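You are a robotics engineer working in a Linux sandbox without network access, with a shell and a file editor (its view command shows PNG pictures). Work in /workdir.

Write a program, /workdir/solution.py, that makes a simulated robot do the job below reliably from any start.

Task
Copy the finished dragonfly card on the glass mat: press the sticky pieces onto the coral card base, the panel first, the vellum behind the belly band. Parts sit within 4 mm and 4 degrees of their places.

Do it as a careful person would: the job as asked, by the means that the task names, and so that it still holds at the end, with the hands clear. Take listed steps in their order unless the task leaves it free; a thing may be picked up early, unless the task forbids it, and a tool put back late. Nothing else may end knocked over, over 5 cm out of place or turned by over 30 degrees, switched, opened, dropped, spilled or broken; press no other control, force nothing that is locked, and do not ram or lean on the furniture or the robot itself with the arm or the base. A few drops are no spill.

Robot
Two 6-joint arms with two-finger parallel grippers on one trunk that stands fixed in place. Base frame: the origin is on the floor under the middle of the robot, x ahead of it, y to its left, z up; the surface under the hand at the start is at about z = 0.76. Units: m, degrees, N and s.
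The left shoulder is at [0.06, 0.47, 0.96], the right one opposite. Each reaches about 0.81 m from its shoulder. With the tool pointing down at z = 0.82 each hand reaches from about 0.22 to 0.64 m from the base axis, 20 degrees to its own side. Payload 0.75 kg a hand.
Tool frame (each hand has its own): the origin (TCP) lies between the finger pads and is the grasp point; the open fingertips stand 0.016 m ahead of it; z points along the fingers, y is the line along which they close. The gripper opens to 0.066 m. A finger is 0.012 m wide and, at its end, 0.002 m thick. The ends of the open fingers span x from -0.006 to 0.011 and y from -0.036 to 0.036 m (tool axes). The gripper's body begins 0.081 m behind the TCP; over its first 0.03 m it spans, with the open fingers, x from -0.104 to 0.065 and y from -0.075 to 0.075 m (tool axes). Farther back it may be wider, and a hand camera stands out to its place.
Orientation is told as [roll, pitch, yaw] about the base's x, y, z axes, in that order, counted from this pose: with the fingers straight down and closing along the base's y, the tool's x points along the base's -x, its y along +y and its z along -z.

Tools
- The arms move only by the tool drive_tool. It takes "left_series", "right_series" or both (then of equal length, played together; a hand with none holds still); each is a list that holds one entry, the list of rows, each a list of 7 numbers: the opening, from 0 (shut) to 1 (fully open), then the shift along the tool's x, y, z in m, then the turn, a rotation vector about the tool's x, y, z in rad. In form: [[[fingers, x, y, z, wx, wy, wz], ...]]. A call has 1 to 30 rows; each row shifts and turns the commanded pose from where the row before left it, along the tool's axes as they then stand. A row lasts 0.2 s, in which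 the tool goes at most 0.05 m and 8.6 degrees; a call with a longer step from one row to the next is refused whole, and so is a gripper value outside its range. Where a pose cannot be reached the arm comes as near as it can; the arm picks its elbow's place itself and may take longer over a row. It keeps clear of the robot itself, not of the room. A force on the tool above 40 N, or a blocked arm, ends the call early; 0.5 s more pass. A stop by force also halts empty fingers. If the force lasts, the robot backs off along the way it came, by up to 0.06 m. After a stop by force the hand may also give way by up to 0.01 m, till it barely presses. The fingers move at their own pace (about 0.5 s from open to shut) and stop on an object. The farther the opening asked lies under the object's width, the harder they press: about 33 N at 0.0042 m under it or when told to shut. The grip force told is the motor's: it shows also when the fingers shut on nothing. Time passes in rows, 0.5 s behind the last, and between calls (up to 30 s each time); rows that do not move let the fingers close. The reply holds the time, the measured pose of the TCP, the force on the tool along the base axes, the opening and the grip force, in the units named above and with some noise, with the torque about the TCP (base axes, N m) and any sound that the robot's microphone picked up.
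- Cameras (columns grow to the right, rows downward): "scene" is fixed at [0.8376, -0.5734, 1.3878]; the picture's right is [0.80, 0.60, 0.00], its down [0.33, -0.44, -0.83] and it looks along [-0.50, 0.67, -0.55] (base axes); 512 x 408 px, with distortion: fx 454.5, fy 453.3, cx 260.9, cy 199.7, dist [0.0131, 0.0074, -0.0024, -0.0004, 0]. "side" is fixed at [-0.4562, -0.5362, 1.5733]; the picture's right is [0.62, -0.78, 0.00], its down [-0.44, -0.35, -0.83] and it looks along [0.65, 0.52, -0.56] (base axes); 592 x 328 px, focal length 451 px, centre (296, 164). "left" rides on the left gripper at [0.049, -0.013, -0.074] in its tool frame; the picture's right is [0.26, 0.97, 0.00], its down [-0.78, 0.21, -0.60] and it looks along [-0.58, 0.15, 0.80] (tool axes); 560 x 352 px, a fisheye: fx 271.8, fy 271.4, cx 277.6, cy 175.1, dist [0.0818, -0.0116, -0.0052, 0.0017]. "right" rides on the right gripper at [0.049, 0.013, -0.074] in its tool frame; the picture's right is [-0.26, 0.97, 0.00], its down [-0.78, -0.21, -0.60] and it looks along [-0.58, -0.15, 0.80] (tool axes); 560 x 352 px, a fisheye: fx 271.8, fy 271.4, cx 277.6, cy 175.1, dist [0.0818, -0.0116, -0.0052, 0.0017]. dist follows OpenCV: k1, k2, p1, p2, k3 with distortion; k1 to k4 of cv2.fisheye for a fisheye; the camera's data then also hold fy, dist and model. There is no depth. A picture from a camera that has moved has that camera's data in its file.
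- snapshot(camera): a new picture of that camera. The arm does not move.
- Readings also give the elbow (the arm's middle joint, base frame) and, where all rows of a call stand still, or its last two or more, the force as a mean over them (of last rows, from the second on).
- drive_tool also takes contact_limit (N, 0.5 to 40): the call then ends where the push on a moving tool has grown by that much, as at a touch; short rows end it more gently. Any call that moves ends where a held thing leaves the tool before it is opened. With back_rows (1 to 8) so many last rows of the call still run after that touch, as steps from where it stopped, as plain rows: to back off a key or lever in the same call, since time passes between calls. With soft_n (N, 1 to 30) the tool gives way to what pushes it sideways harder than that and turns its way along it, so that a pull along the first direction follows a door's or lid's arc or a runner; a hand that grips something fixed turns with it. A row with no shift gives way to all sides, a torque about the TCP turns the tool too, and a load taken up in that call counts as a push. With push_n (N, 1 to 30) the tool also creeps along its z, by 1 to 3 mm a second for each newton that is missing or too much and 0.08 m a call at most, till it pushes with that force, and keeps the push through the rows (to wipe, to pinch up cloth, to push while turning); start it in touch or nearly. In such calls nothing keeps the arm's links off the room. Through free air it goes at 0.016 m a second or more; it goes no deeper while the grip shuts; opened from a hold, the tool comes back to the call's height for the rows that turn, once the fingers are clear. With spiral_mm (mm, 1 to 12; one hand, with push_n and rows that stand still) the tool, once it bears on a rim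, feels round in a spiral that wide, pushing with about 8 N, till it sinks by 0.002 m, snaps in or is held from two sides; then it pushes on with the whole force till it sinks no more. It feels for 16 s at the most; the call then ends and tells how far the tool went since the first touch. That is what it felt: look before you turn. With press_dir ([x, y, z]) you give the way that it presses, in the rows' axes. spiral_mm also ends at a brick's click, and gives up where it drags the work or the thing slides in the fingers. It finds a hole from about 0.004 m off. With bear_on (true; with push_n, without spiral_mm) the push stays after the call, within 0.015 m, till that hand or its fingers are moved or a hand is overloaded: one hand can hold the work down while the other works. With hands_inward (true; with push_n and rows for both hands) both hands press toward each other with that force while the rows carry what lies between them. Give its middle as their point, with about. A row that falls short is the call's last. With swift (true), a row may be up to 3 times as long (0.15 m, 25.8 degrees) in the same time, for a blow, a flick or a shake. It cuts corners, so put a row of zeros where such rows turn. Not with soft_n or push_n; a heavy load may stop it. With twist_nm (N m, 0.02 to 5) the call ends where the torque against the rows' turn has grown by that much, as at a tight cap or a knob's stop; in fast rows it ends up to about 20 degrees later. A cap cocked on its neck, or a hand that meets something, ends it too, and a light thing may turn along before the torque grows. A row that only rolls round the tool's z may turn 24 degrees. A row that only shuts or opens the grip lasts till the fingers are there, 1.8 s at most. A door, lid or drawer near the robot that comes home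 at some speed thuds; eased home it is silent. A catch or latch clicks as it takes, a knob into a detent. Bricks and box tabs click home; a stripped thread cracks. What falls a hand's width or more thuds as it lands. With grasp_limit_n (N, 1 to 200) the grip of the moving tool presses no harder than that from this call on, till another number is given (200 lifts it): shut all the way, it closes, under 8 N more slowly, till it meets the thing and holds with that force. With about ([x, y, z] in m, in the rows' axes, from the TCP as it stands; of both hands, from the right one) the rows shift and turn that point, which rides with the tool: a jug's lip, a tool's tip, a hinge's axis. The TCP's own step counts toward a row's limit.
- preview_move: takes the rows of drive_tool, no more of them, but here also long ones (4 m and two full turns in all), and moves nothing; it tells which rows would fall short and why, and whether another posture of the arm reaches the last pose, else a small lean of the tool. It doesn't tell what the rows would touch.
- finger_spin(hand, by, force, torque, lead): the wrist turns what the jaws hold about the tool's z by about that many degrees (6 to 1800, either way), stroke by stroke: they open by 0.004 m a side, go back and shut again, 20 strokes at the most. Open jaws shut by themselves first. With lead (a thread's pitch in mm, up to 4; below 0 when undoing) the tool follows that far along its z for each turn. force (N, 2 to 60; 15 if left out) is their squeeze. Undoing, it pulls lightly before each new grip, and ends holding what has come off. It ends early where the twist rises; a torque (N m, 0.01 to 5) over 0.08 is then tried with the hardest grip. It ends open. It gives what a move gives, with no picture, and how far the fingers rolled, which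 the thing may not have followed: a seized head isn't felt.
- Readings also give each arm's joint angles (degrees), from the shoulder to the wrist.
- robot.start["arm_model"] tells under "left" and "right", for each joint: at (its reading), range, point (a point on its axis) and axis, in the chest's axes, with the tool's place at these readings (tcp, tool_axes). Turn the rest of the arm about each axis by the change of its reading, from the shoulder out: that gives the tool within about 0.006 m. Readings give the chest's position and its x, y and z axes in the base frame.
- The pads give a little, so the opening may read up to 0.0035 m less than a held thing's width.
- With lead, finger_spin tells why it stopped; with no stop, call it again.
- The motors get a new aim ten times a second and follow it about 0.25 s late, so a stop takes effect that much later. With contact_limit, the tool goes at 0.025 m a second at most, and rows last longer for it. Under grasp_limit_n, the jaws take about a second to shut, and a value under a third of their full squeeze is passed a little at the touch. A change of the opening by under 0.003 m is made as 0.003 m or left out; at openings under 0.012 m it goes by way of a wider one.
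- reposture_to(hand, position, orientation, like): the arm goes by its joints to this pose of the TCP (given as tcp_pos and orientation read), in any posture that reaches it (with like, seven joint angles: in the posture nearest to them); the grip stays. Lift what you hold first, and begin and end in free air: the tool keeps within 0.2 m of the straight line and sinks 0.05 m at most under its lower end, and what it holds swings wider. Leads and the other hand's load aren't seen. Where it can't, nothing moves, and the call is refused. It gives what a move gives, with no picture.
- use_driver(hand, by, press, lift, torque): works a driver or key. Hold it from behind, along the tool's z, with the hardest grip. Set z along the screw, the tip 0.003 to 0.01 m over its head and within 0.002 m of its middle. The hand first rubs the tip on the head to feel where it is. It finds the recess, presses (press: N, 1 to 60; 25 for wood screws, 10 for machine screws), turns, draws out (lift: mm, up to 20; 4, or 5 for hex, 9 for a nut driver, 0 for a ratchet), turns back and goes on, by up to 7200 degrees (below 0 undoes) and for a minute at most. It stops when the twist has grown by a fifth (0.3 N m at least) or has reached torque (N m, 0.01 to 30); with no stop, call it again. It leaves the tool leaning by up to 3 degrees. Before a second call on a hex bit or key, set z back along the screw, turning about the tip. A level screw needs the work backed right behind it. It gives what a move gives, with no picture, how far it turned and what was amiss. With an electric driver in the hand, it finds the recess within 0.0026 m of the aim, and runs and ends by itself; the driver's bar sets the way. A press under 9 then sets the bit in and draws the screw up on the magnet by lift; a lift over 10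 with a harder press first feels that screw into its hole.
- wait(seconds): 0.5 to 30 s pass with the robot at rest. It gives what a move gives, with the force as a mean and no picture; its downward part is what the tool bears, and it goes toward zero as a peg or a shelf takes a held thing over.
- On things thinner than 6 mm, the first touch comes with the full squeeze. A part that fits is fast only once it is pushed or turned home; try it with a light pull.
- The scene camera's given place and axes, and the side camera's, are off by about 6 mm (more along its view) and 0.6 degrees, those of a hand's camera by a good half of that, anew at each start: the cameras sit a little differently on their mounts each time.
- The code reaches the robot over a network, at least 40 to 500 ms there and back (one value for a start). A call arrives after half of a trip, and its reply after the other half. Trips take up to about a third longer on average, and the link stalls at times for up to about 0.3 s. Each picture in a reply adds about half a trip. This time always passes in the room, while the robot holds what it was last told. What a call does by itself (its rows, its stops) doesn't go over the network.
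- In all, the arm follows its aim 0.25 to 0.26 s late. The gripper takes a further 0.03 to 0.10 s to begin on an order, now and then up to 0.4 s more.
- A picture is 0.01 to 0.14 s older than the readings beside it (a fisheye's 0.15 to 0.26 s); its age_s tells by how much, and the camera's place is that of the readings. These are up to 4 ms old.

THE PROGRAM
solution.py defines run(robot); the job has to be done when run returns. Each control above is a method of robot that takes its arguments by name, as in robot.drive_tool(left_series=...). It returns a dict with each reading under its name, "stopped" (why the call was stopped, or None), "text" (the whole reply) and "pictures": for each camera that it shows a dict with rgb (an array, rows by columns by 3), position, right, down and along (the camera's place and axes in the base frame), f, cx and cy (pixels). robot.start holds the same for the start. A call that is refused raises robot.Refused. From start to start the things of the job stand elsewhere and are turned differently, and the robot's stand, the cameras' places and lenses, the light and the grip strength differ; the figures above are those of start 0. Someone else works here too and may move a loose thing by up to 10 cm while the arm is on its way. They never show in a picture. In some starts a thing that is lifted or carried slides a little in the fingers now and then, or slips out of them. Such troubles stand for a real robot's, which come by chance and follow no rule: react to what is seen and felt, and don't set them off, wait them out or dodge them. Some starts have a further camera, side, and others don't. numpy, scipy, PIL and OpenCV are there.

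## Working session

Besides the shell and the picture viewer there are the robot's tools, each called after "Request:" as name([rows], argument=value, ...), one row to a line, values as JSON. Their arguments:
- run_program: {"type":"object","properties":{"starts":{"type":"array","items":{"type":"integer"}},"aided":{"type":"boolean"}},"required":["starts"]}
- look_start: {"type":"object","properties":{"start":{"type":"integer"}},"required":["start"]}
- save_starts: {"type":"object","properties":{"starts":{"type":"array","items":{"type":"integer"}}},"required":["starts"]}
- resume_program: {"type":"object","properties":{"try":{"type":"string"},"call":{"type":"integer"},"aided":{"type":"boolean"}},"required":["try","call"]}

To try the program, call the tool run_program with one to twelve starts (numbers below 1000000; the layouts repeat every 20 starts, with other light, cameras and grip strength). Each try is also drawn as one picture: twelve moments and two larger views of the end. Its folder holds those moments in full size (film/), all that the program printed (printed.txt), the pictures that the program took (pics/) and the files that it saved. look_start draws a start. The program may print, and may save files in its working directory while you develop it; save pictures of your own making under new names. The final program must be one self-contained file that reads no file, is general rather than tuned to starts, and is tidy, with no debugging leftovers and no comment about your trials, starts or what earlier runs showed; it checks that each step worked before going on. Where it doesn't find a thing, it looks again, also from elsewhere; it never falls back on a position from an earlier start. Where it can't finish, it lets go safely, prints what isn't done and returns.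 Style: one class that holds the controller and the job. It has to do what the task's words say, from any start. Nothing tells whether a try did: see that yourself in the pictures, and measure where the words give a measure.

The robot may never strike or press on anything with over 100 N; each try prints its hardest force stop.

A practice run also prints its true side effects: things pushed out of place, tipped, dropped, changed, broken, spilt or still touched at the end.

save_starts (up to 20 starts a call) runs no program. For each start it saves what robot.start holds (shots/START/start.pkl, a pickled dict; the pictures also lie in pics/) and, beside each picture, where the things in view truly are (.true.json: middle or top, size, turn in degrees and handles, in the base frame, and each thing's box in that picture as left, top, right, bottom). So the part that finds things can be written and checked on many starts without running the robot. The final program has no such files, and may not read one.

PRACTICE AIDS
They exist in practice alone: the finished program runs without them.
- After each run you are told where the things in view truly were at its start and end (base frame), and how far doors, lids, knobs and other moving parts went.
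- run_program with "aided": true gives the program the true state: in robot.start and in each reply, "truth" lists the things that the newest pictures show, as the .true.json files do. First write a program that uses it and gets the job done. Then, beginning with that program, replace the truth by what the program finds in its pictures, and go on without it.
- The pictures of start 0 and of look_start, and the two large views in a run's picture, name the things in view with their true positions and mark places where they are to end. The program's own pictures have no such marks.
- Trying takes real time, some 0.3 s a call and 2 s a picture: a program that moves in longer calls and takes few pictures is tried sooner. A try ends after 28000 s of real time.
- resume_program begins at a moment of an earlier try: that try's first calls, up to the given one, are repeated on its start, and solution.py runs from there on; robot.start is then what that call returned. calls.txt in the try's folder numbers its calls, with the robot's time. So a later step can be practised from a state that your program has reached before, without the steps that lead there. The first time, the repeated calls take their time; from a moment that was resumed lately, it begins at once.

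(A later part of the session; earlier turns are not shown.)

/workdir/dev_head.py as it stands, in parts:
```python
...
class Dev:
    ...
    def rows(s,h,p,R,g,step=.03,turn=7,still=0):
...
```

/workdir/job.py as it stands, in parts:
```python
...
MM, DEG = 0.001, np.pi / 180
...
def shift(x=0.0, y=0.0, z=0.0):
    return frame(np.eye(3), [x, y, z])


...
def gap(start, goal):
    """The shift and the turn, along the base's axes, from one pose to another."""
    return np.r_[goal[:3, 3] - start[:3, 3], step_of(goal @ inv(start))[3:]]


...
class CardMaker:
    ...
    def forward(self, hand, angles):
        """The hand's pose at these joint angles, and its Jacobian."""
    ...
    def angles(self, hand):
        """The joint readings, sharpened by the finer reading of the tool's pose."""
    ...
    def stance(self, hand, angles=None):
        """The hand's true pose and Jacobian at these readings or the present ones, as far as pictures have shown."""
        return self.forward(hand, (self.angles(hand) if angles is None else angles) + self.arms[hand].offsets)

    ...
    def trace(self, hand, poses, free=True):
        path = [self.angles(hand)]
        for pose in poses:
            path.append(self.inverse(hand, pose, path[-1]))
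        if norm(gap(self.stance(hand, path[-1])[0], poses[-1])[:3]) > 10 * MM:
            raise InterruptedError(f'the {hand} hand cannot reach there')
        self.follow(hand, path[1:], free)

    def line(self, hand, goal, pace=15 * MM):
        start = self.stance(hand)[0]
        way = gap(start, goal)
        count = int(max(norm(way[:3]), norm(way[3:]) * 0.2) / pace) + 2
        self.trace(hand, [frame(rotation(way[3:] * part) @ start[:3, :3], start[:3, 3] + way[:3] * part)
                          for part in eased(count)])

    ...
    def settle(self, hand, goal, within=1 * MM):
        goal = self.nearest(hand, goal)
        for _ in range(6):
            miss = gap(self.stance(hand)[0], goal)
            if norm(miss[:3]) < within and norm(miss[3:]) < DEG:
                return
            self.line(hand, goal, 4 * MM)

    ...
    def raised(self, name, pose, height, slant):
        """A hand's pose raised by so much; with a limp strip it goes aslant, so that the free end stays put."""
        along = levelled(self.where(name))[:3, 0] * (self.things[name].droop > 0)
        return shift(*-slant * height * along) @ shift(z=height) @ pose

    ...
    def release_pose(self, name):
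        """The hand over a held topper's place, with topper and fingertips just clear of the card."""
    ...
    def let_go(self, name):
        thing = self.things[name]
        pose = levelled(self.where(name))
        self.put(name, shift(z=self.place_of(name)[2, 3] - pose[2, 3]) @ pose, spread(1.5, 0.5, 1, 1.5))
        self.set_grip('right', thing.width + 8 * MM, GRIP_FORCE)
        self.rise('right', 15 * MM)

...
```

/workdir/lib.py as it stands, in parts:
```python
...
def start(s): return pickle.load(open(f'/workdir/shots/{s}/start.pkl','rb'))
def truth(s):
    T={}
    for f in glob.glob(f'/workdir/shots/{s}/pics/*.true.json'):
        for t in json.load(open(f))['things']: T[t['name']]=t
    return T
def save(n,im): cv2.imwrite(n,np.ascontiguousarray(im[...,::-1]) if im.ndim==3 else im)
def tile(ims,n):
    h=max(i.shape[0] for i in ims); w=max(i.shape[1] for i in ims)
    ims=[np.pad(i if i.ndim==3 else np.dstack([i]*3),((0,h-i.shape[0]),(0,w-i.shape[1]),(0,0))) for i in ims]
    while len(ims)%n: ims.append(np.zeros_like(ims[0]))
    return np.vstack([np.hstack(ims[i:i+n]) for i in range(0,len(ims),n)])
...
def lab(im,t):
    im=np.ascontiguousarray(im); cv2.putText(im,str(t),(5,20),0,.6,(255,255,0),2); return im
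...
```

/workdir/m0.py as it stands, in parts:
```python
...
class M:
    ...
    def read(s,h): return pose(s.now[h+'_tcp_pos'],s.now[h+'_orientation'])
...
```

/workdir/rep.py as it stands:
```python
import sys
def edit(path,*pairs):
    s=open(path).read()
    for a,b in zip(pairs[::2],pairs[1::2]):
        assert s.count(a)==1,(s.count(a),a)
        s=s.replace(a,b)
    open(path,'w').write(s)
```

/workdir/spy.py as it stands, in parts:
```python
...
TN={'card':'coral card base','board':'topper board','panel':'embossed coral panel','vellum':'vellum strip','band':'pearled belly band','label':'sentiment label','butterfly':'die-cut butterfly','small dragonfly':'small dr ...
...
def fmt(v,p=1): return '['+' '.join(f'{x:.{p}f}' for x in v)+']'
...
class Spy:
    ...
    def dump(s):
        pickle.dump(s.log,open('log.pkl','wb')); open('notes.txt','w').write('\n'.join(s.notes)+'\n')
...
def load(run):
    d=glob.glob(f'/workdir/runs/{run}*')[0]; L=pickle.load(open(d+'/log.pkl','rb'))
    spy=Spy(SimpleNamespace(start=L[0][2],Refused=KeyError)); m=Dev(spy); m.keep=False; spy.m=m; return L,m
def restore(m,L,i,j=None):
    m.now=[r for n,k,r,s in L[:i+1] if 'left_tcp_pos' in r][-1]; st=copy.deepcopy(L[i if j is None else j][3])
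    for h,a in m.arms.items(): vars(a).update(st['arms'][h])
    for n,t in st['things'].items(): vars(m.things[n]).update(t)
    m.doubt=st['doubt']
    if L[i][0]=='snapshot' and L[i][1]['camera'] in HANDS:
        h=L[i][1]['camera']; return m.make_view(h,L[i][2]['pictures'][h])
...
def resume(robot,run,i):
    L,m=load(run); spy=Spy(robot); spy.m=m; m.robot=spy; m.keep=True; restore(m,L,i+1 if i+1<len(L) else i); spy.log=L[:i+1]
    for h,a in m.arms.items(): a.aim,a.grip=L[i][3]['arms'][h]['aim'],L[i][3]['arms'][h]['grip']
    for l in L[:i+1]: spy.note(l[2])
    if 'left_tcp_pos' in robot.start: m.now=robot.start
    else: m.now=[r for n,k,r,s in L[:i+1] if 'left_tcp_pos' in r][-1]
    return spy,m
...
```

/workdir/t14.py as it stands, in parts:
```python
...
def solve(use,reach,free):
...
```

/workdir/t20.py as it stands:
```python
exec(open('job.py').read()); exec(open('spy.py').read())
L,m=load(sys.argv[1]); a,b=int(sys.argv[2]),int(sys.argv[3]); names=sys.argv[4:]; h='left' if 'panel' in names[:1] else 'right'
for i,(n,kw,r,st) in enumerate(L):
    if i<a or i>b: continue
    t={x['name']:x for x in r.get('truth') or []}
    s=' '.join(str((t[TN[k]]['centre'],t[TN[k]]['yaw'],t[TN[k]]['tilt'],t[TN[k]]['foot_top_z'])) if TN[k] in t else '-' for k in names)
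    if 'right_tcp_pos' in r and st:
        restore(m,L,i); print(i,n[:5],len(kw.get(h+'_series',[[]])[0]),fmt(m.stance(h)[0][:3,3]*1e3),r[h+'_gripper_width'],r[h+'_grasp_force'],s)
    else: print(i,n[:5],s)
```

```bash
cd /workdir; python3 - <<'EOF'
import lib,cv2,glob
fs=['042_start8/o066_panel_FAIL','042_start8/o066_panel','042_start18/o079_panel_FAIL','042_start18/o036_panel_FAIL']
lib.save('v/a.png',lib.tile([lib.lab(cv2.imread(f'runs/{f}.jpg')[...,::-1].copy(),f) for f in fs],2))
EOF
python3 t20.py 042_start18 126 128 vellum board | cut -c1-160; python3 t20.py 042_start18 145 160 vellum | cut -c1-160
```

```text
126 drive 5 [317.5 -293.6 773.2] 0.0429 0.0 ([0.316, -0.27, 0.782], -90.0, 0, [0.782, 0.783]) ([0.391, -0.27, 0.771], -90.0, 0, [0.76, 0.782])
127 drive 1 [318.0 -293.6 773.2] 0.0268 5.5 ([0.316, -0.27, 0.782], -90.0, 0, [0.781, 0.783]) ([0.391, -0.27, 0.771], -90.0, 0, [0.76, 0.782])
128 drive 30 [318.7 -275.9 821.2] 0.0097 0.0 ([0.316, -0.268, 0.783], -91.0, 2, [0.782, 0.784]) ([0.391, -0.27, 0.771], -91.0, 0, [0.76, 0.782])
145 drive 1 [319.4 -291.5 775.1] 0.0268 5.7 ([0.317, -0.268, 0.783], -90.0, 2, [0.781, 0.784])
146 drive 30 [320.6 -263.6 855.5] 0.0268 6.0 ([0.318, -0.252, 0.839], -91.0, 31, [0.814, 0.865])
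147 drive 3 [319.9 -263.1 856.5] 0.0268 6.3 ([0.317, -0.251, 0.84], -91.0, 31, [0.814, 0.865])
148 drive 28 [338.3 17.0 855.1] 0.0268 6.2 ([0.339, 0.028, 0.838], -90.0, 31, [0.812, 0.863])
149 snaps ([0.339, 0.028, 0.838], -90.0, 31, [0.812, 0.863])
150 drive 30 [339.0 -20.8 789.5] 0.0268 5.8 ([0.339, 0.0, 0.789], -89.0, 16, [0.78, 0.798])
151 snaps ([0.339, 0.0, 0.789], -89.0, 16, [0.78, 0.798])
152 drive 11 [339.5 -20.3 787.0] 0.0268 5.9 ([0.34, 0.001, 0.787], -90.0, 21, [0.78, 0.795])
153 drive 5 [339.9 -19.7 787.5] 0.0268 6.1 ([0.34, 0.001, 0.787], -89.0, 26, [0.78, 0.795])
154 drive 5 [340.1 -19.8 785.9] 0.0268 5.7 ([0.34, 0.001, 0.787], -89.0, 27, [0.78, 0.794])
155 drive 5 [339.7 -21.0 786.0] 0.0268 6.7 ([0.34, 0.0, 0.787], -89.0, 16, [0.78, 0.794])
156 drive 9 [346.1 -21.6 787.7] 0.0268 6.1 ([0.346, 0.0, 0.788], -90.0, 13, [0.78, 0.796])
157 drive 5 [348.3 -23.6 786.4] 0.0268 6.2 ([0.349, -0.002, 0.787], -90.0, 13, [0.78, 0.794])
158 drive 5 [348.4 -24.7 783.4] 0.0268 6.0 ([0.349, -0.003, 0.786], -90.0, 8, [0.78, 0.791])
159 drive 1 [348.3 -24.7 783.5] 0.0348 0.0 ([0.349, -0.003, 0.781], -90.0, 0, [0.78, 0.783])
160 drive 8 [354.8 -22.7 797.8] 0.0348 0.1 ([0.349, -0.003, 0.781], -90.0, 0, [0.78, 0.783])
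```

View /workdir/v/a.png

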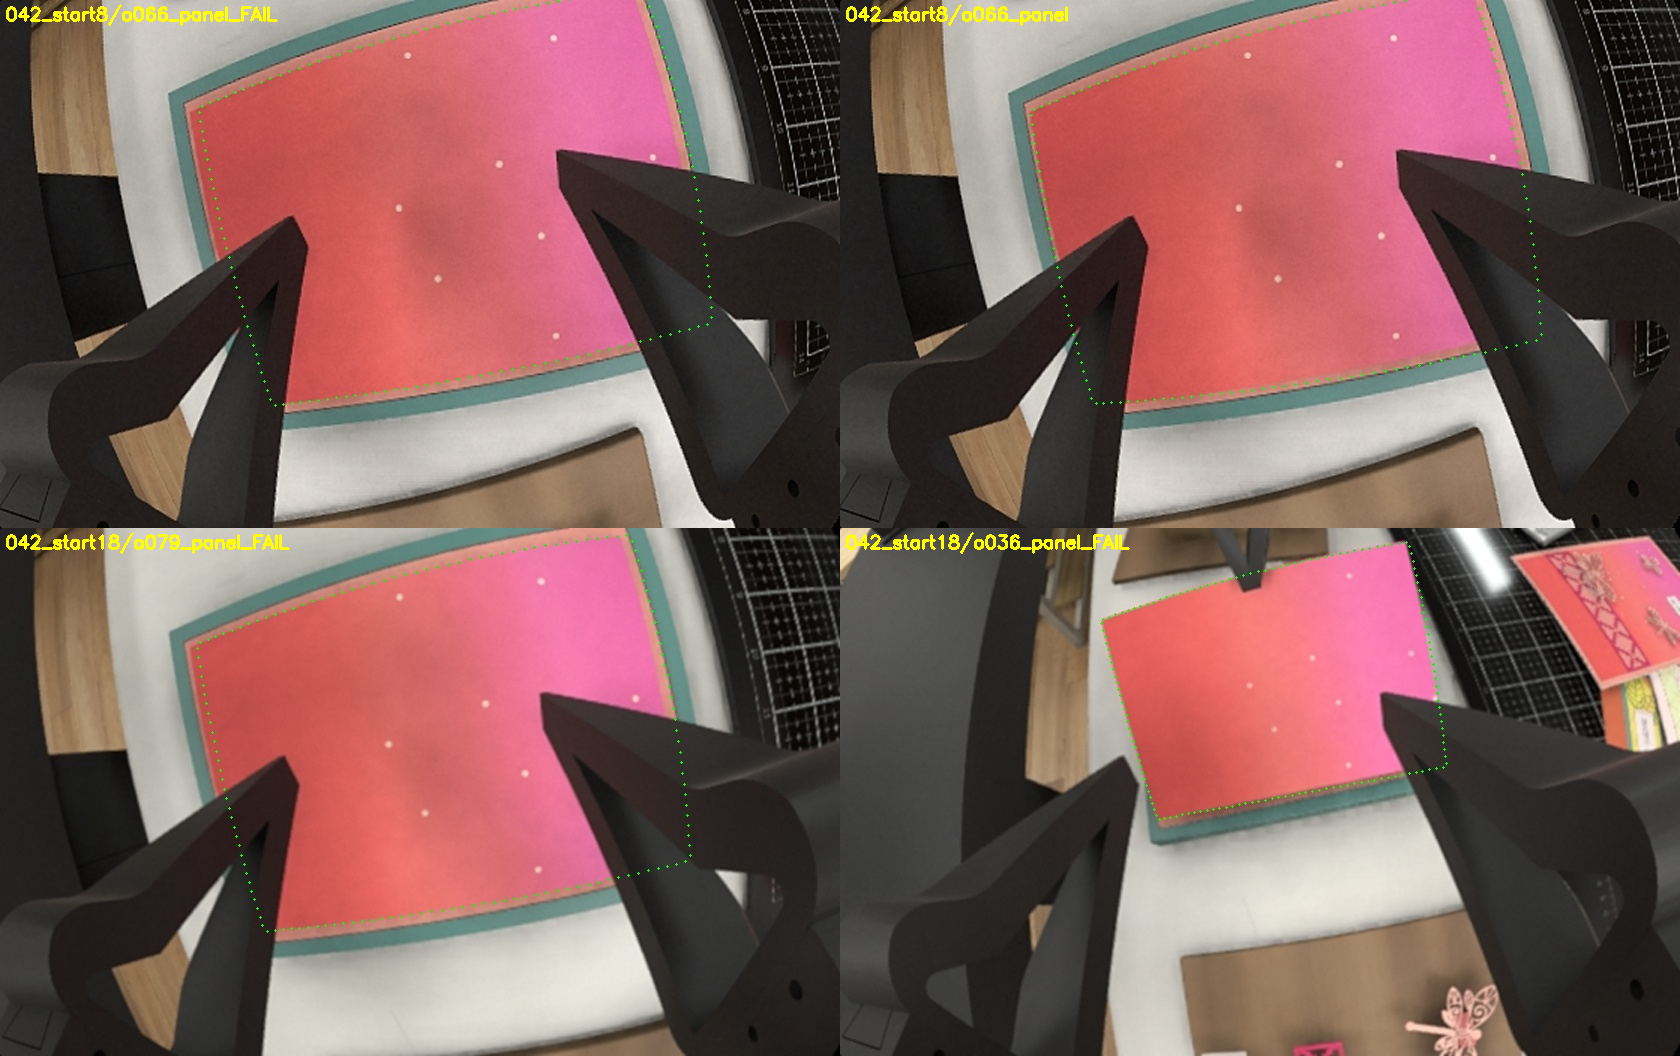

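```bash
cd /workdir; cat > t31.py <<'EOF'
exec(open('job.py').read()); exec(open('spy.py').read())
L,m=load(sys.argv[1]); a,b=int(sys.argv[2]),int(sys.argv[3]); h=(sys.argv[4:]+['right'])[0]
prev=None
for i in range(a,b+1):
    n,kw,r,st=L[i]
    if 'right_tcp_pos' not in r: continue
    restore(m,L,i); q=m.angles(h); arm=m.arms[h]
    # joint aim of the commanded pose
    aim=q.copy()
    for _ in range(20):
        P,J=m.forward(h,aim); aim+=np.linalg.solve(J,gap(P,arm.aim))
    print(i,len(kw.get(h+'_series',[[]])[0]),fmt(m.stance(h)[0][:3,3]*1e3),'q',fmt(q/DEG,2),'dq',fmt((q-prev)/DEG,2) if prev is not None else '','aim-q',fmt((aim-q)/DEG,2),'sag',fmt(arm.slack[:3,0]/DEG,2),'fr',fmt(arm.slack[:3,1]/DEG,2)); prev=q
EOF
python3 t31.py 042_start18 148 160;  sed -n '/attach vellum/,$p' runs/042_start1/notes.txt | grep -v "grip r\|bear 8\|find_top" | cut -c1-150 | head -90
```

```text
148 28 [338.3 17.0 855.1] q [52.32 31.70 86.25 28.72 42.75 124.63] dq  aim-q [-0.00 -1.33 -0.77 0.12 0.08 -0.09] sag [-0.02 -1.22 -0.30] fr [0.07 1.12 0.28]
150 30 [339.0 -20.8 789.5] q [49.27 34.21 96.88 40.00 33.01 108.30] dq [-3.05 2.52 10.63 11.28 -9.74 -16.32] aim-q [-0.12 -1.58 -0.28 0.44 -0.46 -0.24] sag [-0.01 -1.30 -0.73] fr [0.07 1.11 0.32]
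152 11 [339.5 -20.3 787.0] q [49.21 34.35 97.65 42.20 31.58 105.98] dq [-0.05 0.14 0.77 2.20 -1.43 -2.32] aim-q [-0.29 -1.46 -0.62 -0.04 -0.30 0.09] sag [-0.07 -1.59 -0.48] fr [0.12 1.08 0.51]
153 5 [339.9 -19.7 787.5] q [49.21 34.37 97.54 42.23 31.59 105.71] dq [-0.00 0.02 -0.11 0.03 0.01 -0.28] aim-q [-0.42 -1.42 -0.51 0.14 -0.31 0.20] sag [-0.15 -1.54 -0.54] fr [0.15 1.08 0.49]
154 5 [340.1 -19.8 785.9] q [49.21 34.55 97.57 42.41 31.38 105.58] dq [-0.00 0.18 0.03 0.18 -0.20 -0.12] aim-q [-0.52 -1.56 -0.56 -0.01 -0.10 0.14] sag [-0.25 -1.49 -0.53] fr [0.20 1.11 0.47]
155 5 [339.7 -21.0 786.0] q [49.10 34.36 98.05 43.20 31.12 104.88] dq [-0.11 -0.20 0.49 0.79 -0.26 -0.70] aim-q [-0.49 -1.38 -0.88 -0.67 0.01 0.75] sag [-0.35 -1.55 -0.53] fr [0.25 1.10 0.47]
156 9 [346.1 -21.6 787.7] q [48.73 34.45 97.29 41.62 31.27 106.31] dq [-0.37 0.10 -0.77 -1.58 0.16 1.43] aim-q [-0.06 -1.49 -0.22 0.13 -0.35 0.17] sag [-0.43 -1.49 -0.69] fr [0.27 1.04 0.41]
157 5 [348.3 -23.6 786.4] q [48.42 34.59 97.27 41.49 31.30 106.39] dq [-0.31 0.14 -0.02 -0.13 0.03 0.08] aim-q [-0.12 -1.31 -0.45 0.11 -0.26 0.12] sag [-0.43 -1.51 -0.47] fr [0.27 1.03 0.30]
158 5 [348.4 -24.7 783.4] q [48.32 34.94 97.25 41.54 31.30 106.22] dq [-0.10 0.34 -0.02 0.05 -0.00 -0.17] aim-q [-0.33 -1.54 -0.45 -0.04 -0.23 0.35] sag [-0.43 -1.45 -0.47] fr [0.27 1.05 0.30]
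159 1 [348.3 -24.7 783.5] q [48.32 34.92 97.24 41.54 31.36 106.22] dq [0.00 -0.01 -0.00 -0.00 0.06 0.00] aim-q [-0.33 -1.53 -0.45 -0.04 -0.29 0.35] sag [-0.43 -1.51 -0.47] fr [0.27 1.04 0.30]
160 8 [354.8 -22.7 797.8] q [47.97 33.43 97.16 41.50 31.20 106.59] dq [-0.35 -1.49 -0.08 -0.04 -0.15 0.37] aim-q [-0.08 -1.61 -0.39 0.04 -0.08 -0.15] sag [-0.43 -1.51 -0.47] fr [0.27 1.04 0.30]
145 attach vellum t=278
147   fit r vellum ok 1.00 [279.6 -159.3 782.6 -0.1 -0.0 -85.0] d [-2.1 -0.6 0.4 -0.1 -0.0 0.0] T[0.281, -0.165, 0.782] -86.0 t0
147  in_place vellum False [263.2 -60.1 2.1 -0.1 -0.0 4.1]
147 pick vellum t=282
150   fit r vellum ok 1.00 [279.7 -159.3 782.6 -0.1 -0.1 -85.0] d [-0.0 0.1 0.0 -0.0 -0.1 0.0] T[0.281, -0.165, 0.782] -86.0 t0
157   alight 7 [2.1 -0.6 0.7 -0.2 -0.3 -0.4]
159 STOPPED stopped in row 12 (right hand): the held thing left the tool; the commanded pose is now the measured one
159 RECOVER stopped in row 12 (right hand): the held thing left the tool; the commanded pose is now the measured one
164   fit r vellum FAIL 0.00 [280.8 -151.2 783.2 -0.2 -0.3 -85.0] d [-0.0 -1.2 4.8 -0.2 -0.3 0.3] T[0.283, -0.164, 0.782] -86.0 t0
164   fit r vellum ok 1.00 [281.2 -159.2 782.0 -1.7 -0.0 -85.0] d [-0.4 -0.1 3.6 -1.7 -0.0 0.3] T[0.283, -0.164, 0.782] -86.0 t0
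164  in_place vellum False [263.2 -58.4 1.5 -1.6 -0.1 4.0]
164 pick vellum t=316
167   fit r vellum ok 1.00 [281.6 -158.9 782.0 -1.8 -0.3 -85.0] d [-0.2 0.5 0.1 -0.1 -0.3 0.0] T[0.283, -0.164, 0.782] -86.0 t0
173   alight 6 [0.3 -0.6 -0.4 -0.1 0.1 -0.1]
176 lay vellum t=344
178   fit r card ok 0.85 [379.7 106.0 777.9 -0.0 -0.0 -89.2] d [-0.3 0.2 0.0 -0.0 0.0 -0.1] T[0.385, 0.099, 0.777] -90.0 t0
181   fit r card ok 1.00 [379.7 106.5 777.9 -0.0 -0.0 -89.2] d [-0.4 0.0 0.0 -0.0 0.0 -0.0] T[0.385, 0.099, 0.777] -90.0 t0
185   alight 4 [0.8 -0.6 -0.3 -0.2 -0.2 -0.0]
191   fit r card ok 1.00 [379.3 106.6 777.9 -0.0 -0.0 -89.2] d [-0.1 -0.4 -0.0 0.0 0.0 0.0] T[0.384, 0.1, 0.777] -90.0 t0
191   fit r vellum ok 1.00 [336.3 104.1 780.5 -0.5 0.3 -89.3] d [1.2 -0.1 0.1 -0.5 0.3 -0.0] T[0.341, 0.098, 0.781] -90.0 t2
191  in_place vellum False [2.1 1.0 0.1 -0.4 0.3 -0.1]
191 pick vellum t=375
194   fit r vellum ok 1.00 [336.3 104.2 780.5 -0.5 0.2 -89.3] d [-0.1 -0.0 0.0 -0.1 -0.1 -0.0] T[0.341, 0.098, 0.781] -90.0 t2
203   alight 9 [-0.9 0.4 0.4 0.4 -0.0 0.4]
205 STOPPED stopped in row 8 (right hand): the held thing left the tool; the commanded pose is now the measured one
205 RECOVER stopped in row 8 (right hand): the held thing left the tool; the commanded pose is now the measured one
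210   fit r card ok 1.00 [379.8 107.1 777.9 -0.0 -0.0 -89.2] d [-0.2 0.6 0.0 -0.0 -0.0 -0.0] T[0.385, 0.1, 0.777] -90.0 t0
210   fit r vellum FAIL 0.12 [336.8 110.0 780.8 0.2 0.0 -89.3] d [-0.0 0.1 2.4 0.2 0.0 -0.1] T[0.342, 0.098, 0.78] -90.0 t0
210   fit r vellum ok 1.00 [336.8 104.6 780.5 -0.4 0.1 -89.3] d [-0.2 0.1 2.1 -0.4 0.1 -0.1] T[0.342, 0.098, 0.78] -90.0 t0
210  in_place vellum True [1.9 1.0 0.0 -0.4 0.1 -0.1]
210 press vellum t=407
215   alight 3 [-0.5 0.1 -0.1 -0.1 0.0 0.5]
224   alight 4 [0.4 1.1 3.3 -0.1 -0.0 -0.2]
230   alight 1 [-0.1 -0.1 -0.1 -0.2 -0.4 -0.1]
241   alight 6 [-0.1 -0.2 -0.2 -0.2 0.4 0.1]
248   alight 2 [0.5 -0.5 0.1 -0.1 -0.0 -0.2]
256   fit r card ok 1.00 [379.8 106.2 777.9 -0.0 -0.0 -89.1] d [0.8 -0.0 -0.0 -0.0 -0.0 0.1] T[0.385, 0.099, 0.777] -90.0 t0
256   fit r vellum ok 1.00 [336.9 103.8 780.4 -0.4 0.1 -89.3] d [0.8 0.0 -0.0 0.0 -0.1 0.1] T[0.342, 0.097, 0.78] -90.0 t0
256  in_place vellum True [1.8 1.0 0.0 -0.4 0.1 -0.1]
256 attach band t=499
258   fit r band ok 1.00 [337.2 -155.1 782.1 -0.0 -0.0 -85.4] d [-0.7 1.3 -0.3 -0.0 -0.0 -0.3] T[0.338, -0.16, 0.783] -86.0 t0
258  in_place band False [260.4 -2.6 1.0 0.0 -0.0 3.6]
258 pick band t=503
261   fit r band ok 0.99 [337.4 -155.0 782.0 0.0 0.2 -85.6] d [-0.1 0.2 -0.1 0.0 0.2 -0.1] T[0.338, -0.16, 0.783] -86.0 t0
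267   alight 6 [1.2 -0.1 0.1 -0.0 -0.1 -0.2]
269 lay band t=525
271   fit r card ok 1.00 [379.7 106.1 777.9 -0.0 0.0 -89.1] d [0.1 0.3 0.0 -0.0 0.0 -0.1] T[0.385, 0.099, 0.777] -90.0 t0
271   fit r band ok 0.62 [335.0 104.2 805.7 0.9 0.1 -89.2] d [0.4 -0.2 -1.5 1.3 -0.1 -0.1] T[0.34, 0.098, 0.805] -90.0 t0
273   fit r card ok 0.96 [379.6 105.9 777.9 -0.0 0.0 -89.1] d [0.2 -0.1 0.0 -0.0 0.0 0.0] T[0.385, 0.099, 0.777] -90.0 t0
273   fit r band FAIL 0.55 [333.4 106.4 793.2 -0.4 -0.3 -88.8] d [-0.0 -0.0 -0.0 -0.2 -0.1 -0.0] T[0.339, 0.1, 0.793] -89.0 t1
279   alight 6 [-0.1 -0.7 1.1 -0.6 -0.2 0.4]
285   fit r card ok 1.00 [379.7 106.0 777.9 -0.0 0.0 -89.1] d [-0.1 0.2 -0.0 -0.0 0.0 0.0] T[0.385, 0.099, 0.777] -90.0 t0
285   fit r band ok 0.81 [335.3 104.8 781.2 0.5 0.3 -88.7] d [-0.3 -0.1 0.1 0.5 0.3 -0.0] T[0.341, 0.099, 0.781] -89.0 t0
285  in_place band True [0.5 -0.5 0.1 0.5 0.3 0.4]
285 press band t=554
293   alight 6 [0.1 -0.6 0.6 -0.3 0.6 -0.3]
308   alight 10 [-1.9 -1.9 -0.0 -0.2 0.8 -0.4]
316   alight 3 [-0.8 -0.2 0.1 -0.1 0.3 -0.4]
324   fit r card ok 1.00 [379.8 105.4 777.9 -0.0 0.0 -89.1] d [0.5 0.0 0.0 -0.0 0.0 0.1] T[0.385, 0.099, 0.777] -90.0 t0
324   fit r band FAIL 0.69 [335.3 104.2 781.2 0.7 0.5 -88.7] d [0.5 -0.0 0.0 0.2 0.1 0.1] T[0.341, 0.098, 0.781] -89.0 t0
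324   fit r band FAIL 0.50 [306.9 104.4 780.0 -0.5 -0.9 -88.8] d [-0.3 -1.9 -0.9 -1.0 -1.2 -0.1] T[0.341, 0.098, 0.781] -89.0 t0
326   fit r card ok 0.98 [379.9 105.3 777.9 -0.0 0.0 -89.1] d [0.2 0.1 -0.0 -0.0 0.0 0.0] T[0.385, 0.099, 0.777] -90.0 t0
326   fit r band ok 0.82 [335.4 104.1 781.1 0.8 0.5 -88.6] d [0.7 0.0 -0.0 0.3 0.2 0.1] T[0.341, 0.098, 0.781] -89.0 t0
326  in_place band True [0.5 -0.5 0.0 0.8 0.5 0.4]
326 press band t=631
334   alight 6 [0.7 -0.0 0.0 -0.0 0.0 -0.5]
347   alight 8 [-1.1 0.9 -0.1 -0.2 0.4 -0.7]
355   alight 3 [0.2 -0.1 1.6 -0.2 0.3 -0.0]
363   fit r card ok 0.98 [379.8 105.1 777.9 -0.0 0.0 -89.0] d [0.2 -0.1 -0.0 0.0 0.0 0.1] T[0.385, 0.098, 0.777] -90.0 t0
363   fit r band ok 0.76 [335.3 103.8 781.2 1.0 0.5 -88.6] d [0.2 -0.1 0.0 0.2 0.0 0.0] T[0.34, 0.098, 0.781] -89.0 t0
363  in_place band True [0.5 -0.5 0.0 1.0 0.5 0.4]
363 attach large dragonfly t=702
365   fit r large dragonfly ok 0.99 [408.8 -97.3 785.9 0.0 -0.0 -85.5] d [-0.1 1.9 0.1 0.0 -0.0 -0.3] T[0.411, -0.103, 0.784] -86.0 t0
365  in_place large dragonfly False [231.3 53.9 1.2 0.0 -0.0 3.5]
365 pick large dragonfly t=706
368   fit r large dragonfly ok 0.99 [408.5 -97.4 785.9 0.1 -0.0 -85.4] d [0.0 -0.3 0.0 0.0 0.0 0.1] T[0.411, -0.103, 0.784] -86.0 t0
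375   alight 7 [0.7 0.0 -0.4 0.1 0.0 -0.4]
377 lay large dragonfly t=732
379   fit r card ok 0.87 [379.3 104.9 777.9 -0.0 0.0 -88.8] d [-0.1 -0.2 0.0 -0.0 -0.0 0.2] T[0.385, 0.098, 0.777] -90.0 t0
379   fit r large dragonfly ok 0.55 [348.9 132.4 806.3 -2.5 1.2 -87.9] d [-0.0 0.2 0.1 -0.0 -0.6 0.2] T[0.355, 0.127, 0.803] -89.0 t3
381   fit r card ok 1.00 [379.2 105.2 777.9 -0.0 0.0 -88.7] d [-0.3 -0.0 0.0 -0.0 0.0 0.0] T[0.385, 0.098, 0.777] -90.0 t0
381   fit r large dragonfly ok 0.61 [351.6 134.0 799.3 -1.2 2.0 -88.6] d [-0.0 0.0 -0.2 -0.1 0.1 -0.0] T[0.357, 0.129, 0.797] -90.0 t3
388   alight 7 [-1.4 0.2 -1.4 -0.3 0.4 -0.6]
394   fit r card ok 1.00 [379.6 105.1 777.9 -0.0 -0.0 -88.7] d [0.1 0.4 -0.0 -0.0 -0.0 -0.0] T[0.385, 0.098, 0.777] -90.0 t0
394   fit r large dragonfly FAIL 0.62 [349.5 134.3 784.8 0.6 0.2 -89.2] d [-1.1 0.5 0.1 0.6 0.2 0.0] T[0.355, 0.128, 0.782] -90.0 t2
394   fit r large dragonfly FAIL 0.64 [349.6 134.4 784.9 1.2 0.3 -89.2] d [0.3 -0.2 0.2 1.2 0.3 -0.0] T[0.355, 0.128, 0.782] -90.0 t2
394 survey right board t=762
396   fit r board ok 0.95 [359.5 -152.7 766.0 0.0 -0.0 -85.4] d [-2.0 1.7 -0.0 0.0 -0.0 -0.6] T[0.36, -0.159, 0.771] -86.0 t0
398   fit r large dragonfly FAIL 0.08 [410.5 -94.6 785.8 -0.0 -0.0 -83.9] d [-1.8 -0.5 0.1 -0.0 -0.0 1.4] T[0.355, 0.128, 0.782] -90.0 t2
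398   fit r large dragonfly FAIL 0.13 [402.1 -113.2 784.8 0.9 0.1 -72.7] d [0.2 -0.1 -0.9 0.8 0.1 0.3] T[0.355, 0.128, 0.782] -90.0 t2
```

```bash
cd /workdir; cat > e30.py <<'EOF'
def run(robot):
    spy,m=resume(robot,'042_start18',127); h='right'
    def tv():
        v=spy.truth[TN['vellum']]; b=spy.truth[TN['board']]; return f"{v['centre']} t{v['tilt']} {v['foot_top_z']} | {b['centre']} {b['yaw']} t{b['tilt']}"
    T=m.stance(h)[0]; print(tv()); k=float(open('/workdir/counter').read())
    try:
        for z in (2,4,7,10,14,18,24,30,38,46,56,70):
            m.line(h,shift(0,k*z*MM,z*MM)@T,3*MM); print(fmt(gap(T,m.stance(h)[0])[:3]/MM),m.now['right_gripper_width'],tv())
    except InterruptedError as e: print(e,tv())
    spy.dump()
EOF
cat job.py spy.py e30.py > solution.py; echo 0.35 > counter
```

```text
(no output)
```

Request:
resume_program(try="042_start18", call=127, aided=true)

```text
start 18: the program ran to its end; ended at 282 s after 12 calls; force stops 0; side effects: dc vellum is still touched; picture: runs/043_start18/film.png
truly, at the start (base frame, m): embossed coral panel middle [0.371, 0.234, 0.799], turned -102.0 degrees; vellum strip middle [0.316, -0.27, 0.782], turned -90.0 degrees; pearled belly band middle [0.371, -0.27, 0.783], turned -90.0 degrees; sentiment label middle [0.426, -0.326, 0.783], turned -90.0 degrees; die-cut butterfly middle [0.34, -0.368, 0.784], turned -90.0 degrees; small dragonfly middle [0.475, -0.324, 0.784], turned -90.0 degrees; large dragonfly middle [0.447, -0.219, 0.784], turned -90.0 degrees; coral card base middle [0.385, 0.0, 0.777], turned -90.0 degrees; card platform middle [0.385, 0.0, 0.769], turned -90.0 degrees; panel board middle [0.371, 0.234, 0.779], turned -102.0 degrees; topper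 board middle [0.391, -0.27, 0.771], turned -90.0 degrees; yellow blending tool middle [0.56, -0.355, 0.796], turned -90.0 degrees; wooden stamp middle [0.535, -0.455, 0.772], turned -82.0 degrees; pink dye pad lid middle [0.591, -0.215, 0.778], turned -66.0 degrees; coral dye pad lid middle [0.608, -0.253, 0.778], turned -66.0 degrees; pink blending tool middle [0.63, -0.355, 0.796], turned -90.0 degrees
truly, at the end (base frame, m): embossed coral panel middle [0.384, -0.001, 0.779], turned -91.0 degrees; vellum strip middle [0.316, -0.258, 0.825], turned -91.0 degrees; pearled belly band middle [0.371, -0.269, 0.783], turned -91.0 degrees; sentiment label middle [0.425, -0.325, 0.783], turned -91.0 degrees; die-cut butterfly middle [0.34, -0.367, 0.784], turned -91.0 degrees; small dragonfly middle [0.474, -0.323, 0.784], turned -91.0 degrees; large dragonfly middle [0.448, -0.219, 0.784], turned -91.0 degrees; topper board middle [0.391, -0.27, 0.771], turned -91.0 degrees; panel board middle [0.371, 0.234, 0.779], turned -102.0 degrees; yellow blending tool middle [0.56, -0.355, 0.796], turned -90.0 degrees; pink dye pad lid middle [0.591, -0.215, 0.778], turned -66.0 degrees; wooden stamp middle [0.535, -0.455, 0.772], turned -82.0 degrees; pink dye ink pad middle [0.591, -0.215, 0.773], turned -66.0 degrees; coral card base middle [0.385, -0.001, 0.777], turned -90.0 degrees; card platform middle [0.385, 0.0, 0.769], turned -90.0 degrees; coral dye pad lid middle [0.608, -0.253, 0.778], turned -66.0 degrees
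truly, parts that move: peach card blank front turns from 0 (shut) to 178 (open) degrees: 2.4 at the start, 2.4 to 2.4 on the way, 2.4 at the end; leaf folder flap turns from 0 (shut) to 178 (open) degrees: -0 at the start, -0 to -0 on the way, -0 at the end; orange card flap turns from 0 (shut) to 178 (open) degrees: -0 at the start, -0 to -0 on the way, -0 at the end; flower folder flap turns from 0 (shut) to 178 (open) degrees: -0 at the start, -0 to -0 on the way, -0 at the end; dragonfly greeting card front turns from 0 (shut) to 178 (open) degrees: -0 at the start, -0 to -0 on the way, -0 at the end
[0.316, -0.27, 0.782] t0 [0.781, 0.783] | [0.391, -0.27, 0.771] -90.0 t0
[0.4 0.8 0.3] 0.0268 [0.317, -0.269, 0.782] t0 [0.782, 0.783] | [0.392, -0.27, 0.771] -91.0 t0
[-0.1 1.0 1.8] 0.0268 [0.316, -0.269, 0.783] t2 [0.781, 0.785] | [0.391, -0.27, 0.771] -91.0 t0
[1.8 3.1 6.9] 0.0268 [0.318, -0.267, 0.785] t8 [0.78, 0.79] | [0.391, -0.27, 0.771] -91.0 t0
[-0.7 2.3 11.4] 0.0268 [0.315, -0.268, 0.786] t11 [0.778, 0.795] | [0.391, -0.27, 0.771] -91.0 t0
[0.1 4.7 13.4] 0.0268 [0.316, -0.266, 0.787] t13 [0.777, 0.797] | [0.391, -0.27, 0.771] -91.0 t0
[0.2 6.3 18.8] 0.0267 [0.316, -0.265, 0.788] t16 [0.775, 0.8] | [0.391, -0.27, 0.771] -91.0 t0
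[1.1 8.4 24.3] 0.0268 [0.317, -0.265, 0.79] t21 [0.773, 0.806] | [0.391, -0.27, 0.771] -91.0 t0
[1.4 10.2 30.6] 0.0268 [0.317, -0.265, 0.792] t26 [0.772, 0.812] | [0.391, -0.27, 0.771] -91.0 t0
[-0.6 13.3 37.5] 0.0268 [0.315, -0.265, 0.795] t31 [0.771, 0.819] | [0.391, -0.27, 0.771] -91.0 t0
[-1.4 16.2 45.2] 0.0268 [0.314, -0.266, 0.8] t36 [0.772, 0.827] | [0.391, -0.27, 0.771] -91.0 t0
[0.5 20.7 56.2] 0.0268 [0.316, -0.262, 0.81] t37 [0.782, 0.838] | [0.391, -0.27, 0.771] -91.0 t0
[0.2 24.7 71.0] 0.0268 [0.316, -0.258, 0.825] t37 [0.797, 0.853] | [0.391, -0.27, 0.771] -91.0 t0
```

```bash
cd /workdir; cat > e31.py <<'EOF'
def run(robot):
    L,_=load('042_start18'); rows=L[128][1]['right_series'][0]; print({k:v for k,v in L[128][1].items() if k!='right_series'}, L[128][2]['time_s']-L[127][2]['time_s'])
    spy,m=resume(robot,'042_start18',127); h='right'
    def tv():
        v=spy.truth[TN['vellum']]; b=spy.truth[TN['board']]; return f"{v['centre']} t{v['tilt']} {v['foot_top_z']} | {b['centre']} {b['yaw']} t{b['tilt']}"
    T=m.stance(h)[0]
    for a,b in ((0,9),(9,12),(12,15),(15,18),(18,24)):
        m.now=spy.drive_tool(right_series=[rows[a:b]]); print(fmt(gap(T,m.stance(h)[0])[:3]/MM),m.now['right_gripper_width'],tv(),m.now['stopped'])
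        if m.now['stopped']: break
EOF
cat job.py spy.py e31.py > solution.py
```

```text
(no output)
```

Request:
resume_program(try="042_start18", call=127, aided=true)

```text
start 18: the program ran to its end; ended at 263 s after 2 calls; force stops 0; side effects: none; picture: runs/044_start18/film.png
truly, at the start (base frame, m): embossed coral panel middle [0.371, 0.234, 0.799], turned -102.0 degrees; vellum strip middle [0.316, -0.27, 0.782], turned -90.0 degrees; pearled belly band middle [0.371, -0.27, 0.783], turned -90.0 degrees; sentiment label middle [0.426, -0.326, 0.783], turned -90.0 degrees; die-cut butterfly middle [0.34, -0.368, 0.784], turned -90.0 degrees; small dragonfly middle [0.475, -0.324, 0.784], turned -90.0 degrees; large dragonfly middle [0.447, -0.219, 0.784], turned -90.0 degrees; coral card base middle [0.385, 0.0, 0.777], turned -90.0 degrees; card platform middle [0.385, 0.0, 0.769], turned -90.0 degrees; panel board middle [0.371, 0.234, 0.779], turned -102.0 degrees; topper board middle [0.391, -0.27, 0.771], turned -90.0 degrees; yellow blending tool middle [0.56, -0.355, 0.796], turned -90.0 degrees; wooden stamp middle [0.535, -0.455, 0.772], turned -82.0 degrees; pink dye pad lid middle [0.591, -0.215, 0.778], turned -66.0 degrees; coral dye pad lid middle [0.608, -0.253, 0.778], turned -66.0 degrees; pink blending tool middle [0.63, -0.355, 0.796], turned -90.0 degrees
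truly, at the end (base frame, m): embossed coral panel middle [0.384, -0.001, 0.779], turned -91.0 degrees; vellum strip middle [0.316, -0.269, 0.782], turned -91.0 degrees; pearled belly band middle [0.371, -0.27, 0.783], turned -91.0 degrees; sentiment label middle [0.425, -0.326, 0.783], turned -91.0 degrees; die-cut butterfly middle [0.339, -0.368, 0.784], turned -91.0 degrees; small dragonfly middle [0.474, -0.324, 0.784], turned -91.0 degrees; large dragonfly middle [0.448, -0.22, 0.784], turned -91.0 degrees; topper board middle [0.391, -0.27, 0.771], turned -91.0 degrees; panel board middle [0.371, 0.234, 0.779], turned -102.0 degrees; yellow blending tool middle [0.56, -0.355, 0.796], turned -90.0 degrees; wooden stamp middle [0.535, -0.455, 0.772], turned -82.0 degrees; pink dye pad lid middle [0.591, -0.215, 0.778], turned -66.0 degrees; pink dye ink pad middle [0.591, -0.215, 0.773], turned -66.0 degrees; coral dye pad lid middle [0.608, -0.253, 0.778], turned -66.0 degrees; coral dye ink pad middle [0.608, -0.253, 0.773], turned -66.0 degrees; coral card base middle [0.385, -0.001, 0.777], turned -90.0 degrees
{} 4.899999999999977
[-0.3 5.4 15.9] 0.0267 [0.316, -0.268, 0.789] t1 [0.782, 0.796] | [0.391, -0.27, 0.771] -91.0 t0 None
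[1.5 6.8 20.0] 0.0053 [0.316, -0.269, 0.782] t1 [0.781, 0.783] | [0.391, -0.27, 0.771] -91.0 t0 stopped in row 1 (right hand): the held thing left the tool; the commanded pose is now the measured one
```

```bash
cd /workdir; cat > e32.py <<'EOF'
def run(robot):
    run_,i={18:('042_start18',127),1:('042_start1/',158)}[18 if robot.start['right_tcp_pos'][1]<-0.25 else 1]
    spy,m=resume(robot,run_,i); h='right'
    def tv():
        v=spy.truth[TN['vellum']]; b=spy.truth[TN['board']]; return f"{v['centre']} t{v['tilt']} {v['foot_top_z']} | {b['centre']} {b['yaw']} t{b['tilt']}"
    T=m.stance(h)[0]; print(tv())
    try:
        for zs in (np.linspace(0,5,15)[1:],np.linspace(5,10,15)[1:],np.linspace(10,15,15)[1:],np.linspace(15,40,15)[1:]):
            m.trace(h,[m.raised('vellum',T,z*MM,.35) for z in zs]); print(fmt(gap(T,m.stance(h)[0])[:3]/MM),m.now['right_gripper_width'],tv())
    except InterruptedError as e: print(e,tv())
    spy.dump()
EOF
cat job.py spy.py e32.py > solution.py
```

```text
(no output)
```

Request:
resume_program(try="042_start18", call=127, aided=true)

```text
start 18: the program ran to its end; ended at 275 s after 4 calls; force stops 0; side effects: dc vellum is still touched; picture: runs/045_start18/film.png
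truly, at the start (base frame, m): embossed coral panel middle [0.371, 0.234, 0.799], turned -102.0 degrees; vellum strip middle [0.316, -0.27, 0.782], turned -90.0 degrees; pearled belly band middle [0.371, -0.27, 0.783], turned -90.0 degrees; sentiment label middle [0.426, -0.326, 0.783], turned -90.0 degrees; die-cut butterfly middle [0.34, -0.368, 0.784], turned -90.0 degrees; small dragonfly middle [0.475, -0.324, 0.784], turned -90.0 degrees; large dragonfly middle [0.447, -0.219, 0.784], turned -90.0 degrees; coral card base middle [0.385, 0.0, 0.777], turned -90.0 degrees; card platform middle [0.385, 0.0, 0.769], turned -90.0 degrees; panel board middle [0.371, 0.234, 0.779], turned -102.0 degrees; topper board middle [0.391, -0.27, 0.771], turned -90.0 degrees; yellow blending tool middle [0.56, -0.355, 0.796], turned -90.0 degrees; wooden stamp middle [0.535, -0.455, 0.772], turned -82.0 degrees; pink dye pad lid middle [0.591, -0.215, 0.778], turned -66.0 degrees; coral dye pad lid middle [0.608, -0.253, 0.778], turned -66.0 degrees; pink blending tool middle [0.63, -0.355, 0.796], turned -90.0 degrees
truly, at the end (base frame, m): embossed coral panel middle [0.384, -0.001, 0.779], turned -91.0 degrees; vellum strip middle [0.318, -0.266, 0.798], turned -91.0 degrees; pearled belly band middle [0.372, -0.268, 0.783], turned -91.0 degrees; sentiment label middle [0.426, -0.324, 0.783], turned -91.0 degrees; die-cut butterfly middle [0.34, -0.366, 0.784], turned -91.0 degrees; small dragonfly middle [0.475, -0.323, 0.784], turned -91.0 degrees; large dragonfly middle [0.449, -0.218, 0.784], turned -91.0 degrees; topper board middle [0.392, -0.269, 0.771], turned -91.0 degrees; panel board middle [0.371, 0.234, 0.779], turned -102.0 degrees; yellow blending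 tool middle [0.56, -0.355, 0.796], turned -90.0 degrees; wooden stamp middle [0.535, -0.455, 0.772], turned -82.0 degrees; pink dye pad lid middle [0.591, -0.215, 0.778], turned -66.0 degrees; pink dye ink pad middle [0.591, -0.215, 0.773], turned -66.0 degrees; coral dye pad lid middle [0.608, -0.253, 0.778], turned -66.0 degrees; coral dye ink pad middle [0.608, -0.253, 0.773], turned -66.0 degrees; coral card base middle [0.385, -0.001, 0.777], turned -90.0 degrees
[0.316, -0.27, 0.782] t0 [0.781, 0.783] | [0.391, -0.27, 0.771] -90.0 t0
[0.6 2.5 3.0] 0.0267 [0.317, -0.267, 0.784] t5 [0.782, 0.786] | [0.392, -0.269, 0.771] -91.0 t0
[1.5 2.6 9.4] 0.0268 [0.318, -0.267, 0.786] t10 [0.78, 0.793] | [0.392, -0.269, 0.771] -91.0 t0
[1.8 6.6 14.9] 0.0267 [0.318, -0.264, 0.787] t14 [0.776, 0.798] | [0.392, -0.269, 0.771] -91.0 t0
[2.2 14.0 40.0] 0.0267 [0.318, -0.266, 0.798] t32 [0.773, 0.823] | [0.392, -0.269, 0.771] -91.0 t0
```

Request:
resume_program(try="042_start1", call=158, aided=true)

```text
start 1: the program crashed; ended at 304 s after 0 calls; force stops 0; side effects: dc vellum is still touched; picture: runs/046_start1/film.png
truly, at the start (base frame, m): embossed coral panel middle [0.385, 0.287, 0.799], turned -83.0 degrees; vellum strip middle [0.281, -0.165, 0.782], turned -86.0 degrees; pearled belly band middle [0.336, -0.161, 0.783], turned -86.0 degrees; sentiment label middle [0.395, -0.212, 0.783], turned -86.0 degrees; die-cut butterfly middle [0.313, -0.261, 0.784], turned -86.0 degrees; small dragonfly middle [0.444, -0.206, 0.784], turned -86.0 degrees; large dragonfly middle [0.408, -0.104, 0.784], turned -86.0 degrees; coral card base middle [0.385, 0.1, 0.777], turned -90.0 degrees; card platform middle [0.385, 0.1, 0.769], turned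 -90.0 degrees; topper board middle [0.356, -0.159, 0.771], turned -86.0 degrees; panel board middle [0.385, 0.287, 0.779], turned -83.0 degrees; yellow blending tool middle [0.56, -0.255, 0.796], turned -90.0 degrees; pink dye pad lid middle [0.591, -0.114, 0.778], turned -67.0 degrees; orange card flap middle [0.639, 0.016, 0.768], turned to -0.0 degrees (shut 0.0, open 178.0); pink dye ink pad middle [0.591, -0.114, 0.773], turned -67.0 degrees; coral dye pad lid middle [0.607, -0.152, 0.778], turned -67.0 degrees
truly, at the end (base frame, m): embossed coral panel middle [0.384, 0.099, 0.779], turned -90.0 degrees; vellum strip middle [0.283, -0.164, 0.782], turned -86.0 degrees; pearled belly band middle [0.338, -0.16, 0.783], turned -86.0 degrees; sentiment label middle [0.396, -0.211, 0.783], turned -86.0 degrees; die-cut butterfly middle [0.314, -0.26, 0.784], turned -86.0 degrees; small dragonfly middle [0.445, -0.206, 0.784], turned -86.0 degrees; large dragonfly middle [0.41, -0.104, 0.784], turned -86.0 degrees; topper board middle [0.358, -0.159, 0.771], turned -86.0 degrees; panel board middle [0.385, 0.287, 0.779], turned -83.0 degrees; yellow blending tool middle [0.56, -0.255, 0.796], turned -90.0 degrees; wooden stamp middle [0.535, -0.355, 0.772], turned -82.0 degrees; coral card base middle [0.385, 0.099, 0.777], turned -90.0 degrees; card platform middle [0.385, 0.1, 0.769], turned -90.0 degrees; pink dye pad lid middle [0.591, -0.114, 0.778], turned -67.0 degrees; coral dye pad lid middle [0.607, -0.152, 0.778], turned -67.0 degrees; coral dye ink pad middle [0.607, -0.152, 0.773], turned -67.0 degrees
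truly, parts that move: orange card flap turns from 0 (shut) to 178 (open) degrees: -0 at the start, -0 to -0 on the way, -0 at the end; leaf folder flap turns from 0 (shut) to 178 (open) degrees: -0 at the start, -0 to -0 on the way, -0 at the end; flower folder flap turns from 0 (shut) to 178 (open) degrees: -0 at the start, -0 to -0 on the way, -0 at the end; peach card blank front turns from 0 (shut) to 178 (open) degrees: 2.4 at the start, 2.4 to 2.4 on the way, 2.4 at the end; dragonfly greeting card front turns from 0 (shut) to 178 (open) degrees: -0 at the start, -0 to -0 on the way, -0 at the end
Traceback (most recent call last):
  File "solution.py", line 1057, in run
    spy,m=resume(robot,run_,i); h='right'
          ~~~~~~^^^^^^^^^^^^^^
  File "solution.py", line 1045, in resume
    L,m=load(run); spy=Spy(robot); spy.m=m; m.robot=spy; m.keep=True; restore(m,L,i+1 if i+1<len(L) else i); spy.log=L[:i+1]
        ~~~~^^^^^
  File "solution.py", line 1034, in load
    d=glob.glob(f'/workdir/runs/{run}*')[0]; L=pickle.load(open(d+'/log.pkl','rb'))
                                                           ~~~~^^^^^^^^^^^^^^^^^^^
NotADirectoryError: [Errno 20] Not a directory: '/workdir/runs/042_start1/o594_card.jpg/log.pkl'
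```

```bash
cd /workdir; python3 - <<'EOF'
from rep import edit
edit('spy.py',"d=glob.glob(f'/workdir/runs/{run}*')[0];","d=sorted(glob.glob(f'/workdir/runs/{run}*'))[0];")
EOF
python3 t20.py 042_start1 176 187 vellum | cut -c1-120
cat > e33.py <<'EOF'
def run(robot):
    run_,i,k=open('/workdir/counter').read().split(); k=float(k)
    spy,m=resume(robot,run_,int(i)); h='right'; n='vellum'
    def tv():
        v=spy.truth[TN['vellum']]; b=spy.truth[TN['card']]; return f"{fmt((np.array(v['centre'])-b['centre']+[.044,0,0])*1e3,0)} {v['yaw']} t{v['tilt']} {v['foot_top_z']}"
    G=m.release_pose(n)
    def rep(s): print(s,fmt(gap(G,m.stance(h)[0])[:3]/MM),m.now['right_gripper_width'],tv())
    try:
        m.line(h,m.raised(n,G,56*MM,k),6*MM); m.settle(h,m.raised(n,G,56*MM,k)); rep('top')
        for z in (44,34,24,14,6,0):
            m.line(h,m.raised(n,G,z*MM,k),4*MM); rep(z)
        m.let_go(n); rep('off')
    except InterruptedError as e: print(e,tv())
    spy.dump()
EOF
cat job.py spy.py e33.py > solution.py; echo 042_start18 149 0 > counter
```

```text
176 drive 3 [282.8 -157.1 855.2] 0.0269 3.4 ([0.283, -0.149, 0.837], -86.0, 34, [0.811, 0.864])
177 drive 28 [330.1 120.4 858.0] 0.0269 2.9 ([0.335, 0.127, 0.839], -90.0, 34, [0.812, 0.867])
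178 snaps ([0.335, 0.127, 0.839], -90.0, 34, [0.812, 0.867])
179 drive 30 [336.0 78.3 789.0] 0.0269 2.6 ([0.341, 0.096, 0.789], -90.0, 16, [0.78, 0.798])
180 drive 1 [336.4 78.1 788.8] 0.0269 3.7 ([0.341, 0.096, 0.789], -90.0, 16, [0.78, 0.798])
181 snaps ([0.341, 0.096, 0.789], -90.0, 16, [0.78, 0.798])
182 drive 7 [337.0 81.4 787.7] 0.0269 2.8 ([0.342, 0.099, 0.788], -90.0, 26, [0.78, 0.796])
183 drive 6 [336.7 80.6 784.5] 0.0269 3.6 ([0.341, 0.099, 0.786], -90.0, 19, [0.78, 0.793])
184 drive 5 [336.7 80.4 782.8] 0.0269 3.4 ([0.341, 0.099, 0.786], -90.0, 18, [0.78, 0.791])
185 drive 5 [336.8 79.2 781.3] 0.0269 4.0 ([0.342, 0.098, 0.785], -90.0, 9, [0.78, 0.79])
186 drive 1 [336.3 80.6 782.1] 0.0347 0.1 ([0.341, 0.098, 0.781], -90.0, 2, [0.78, 0.783])
187 drive 8 [339.0 84.1 797.1] 0.0347 0.0 ([0.341, 0.098, 0.781], -90.0, 2, [0.78, 0.783])
```

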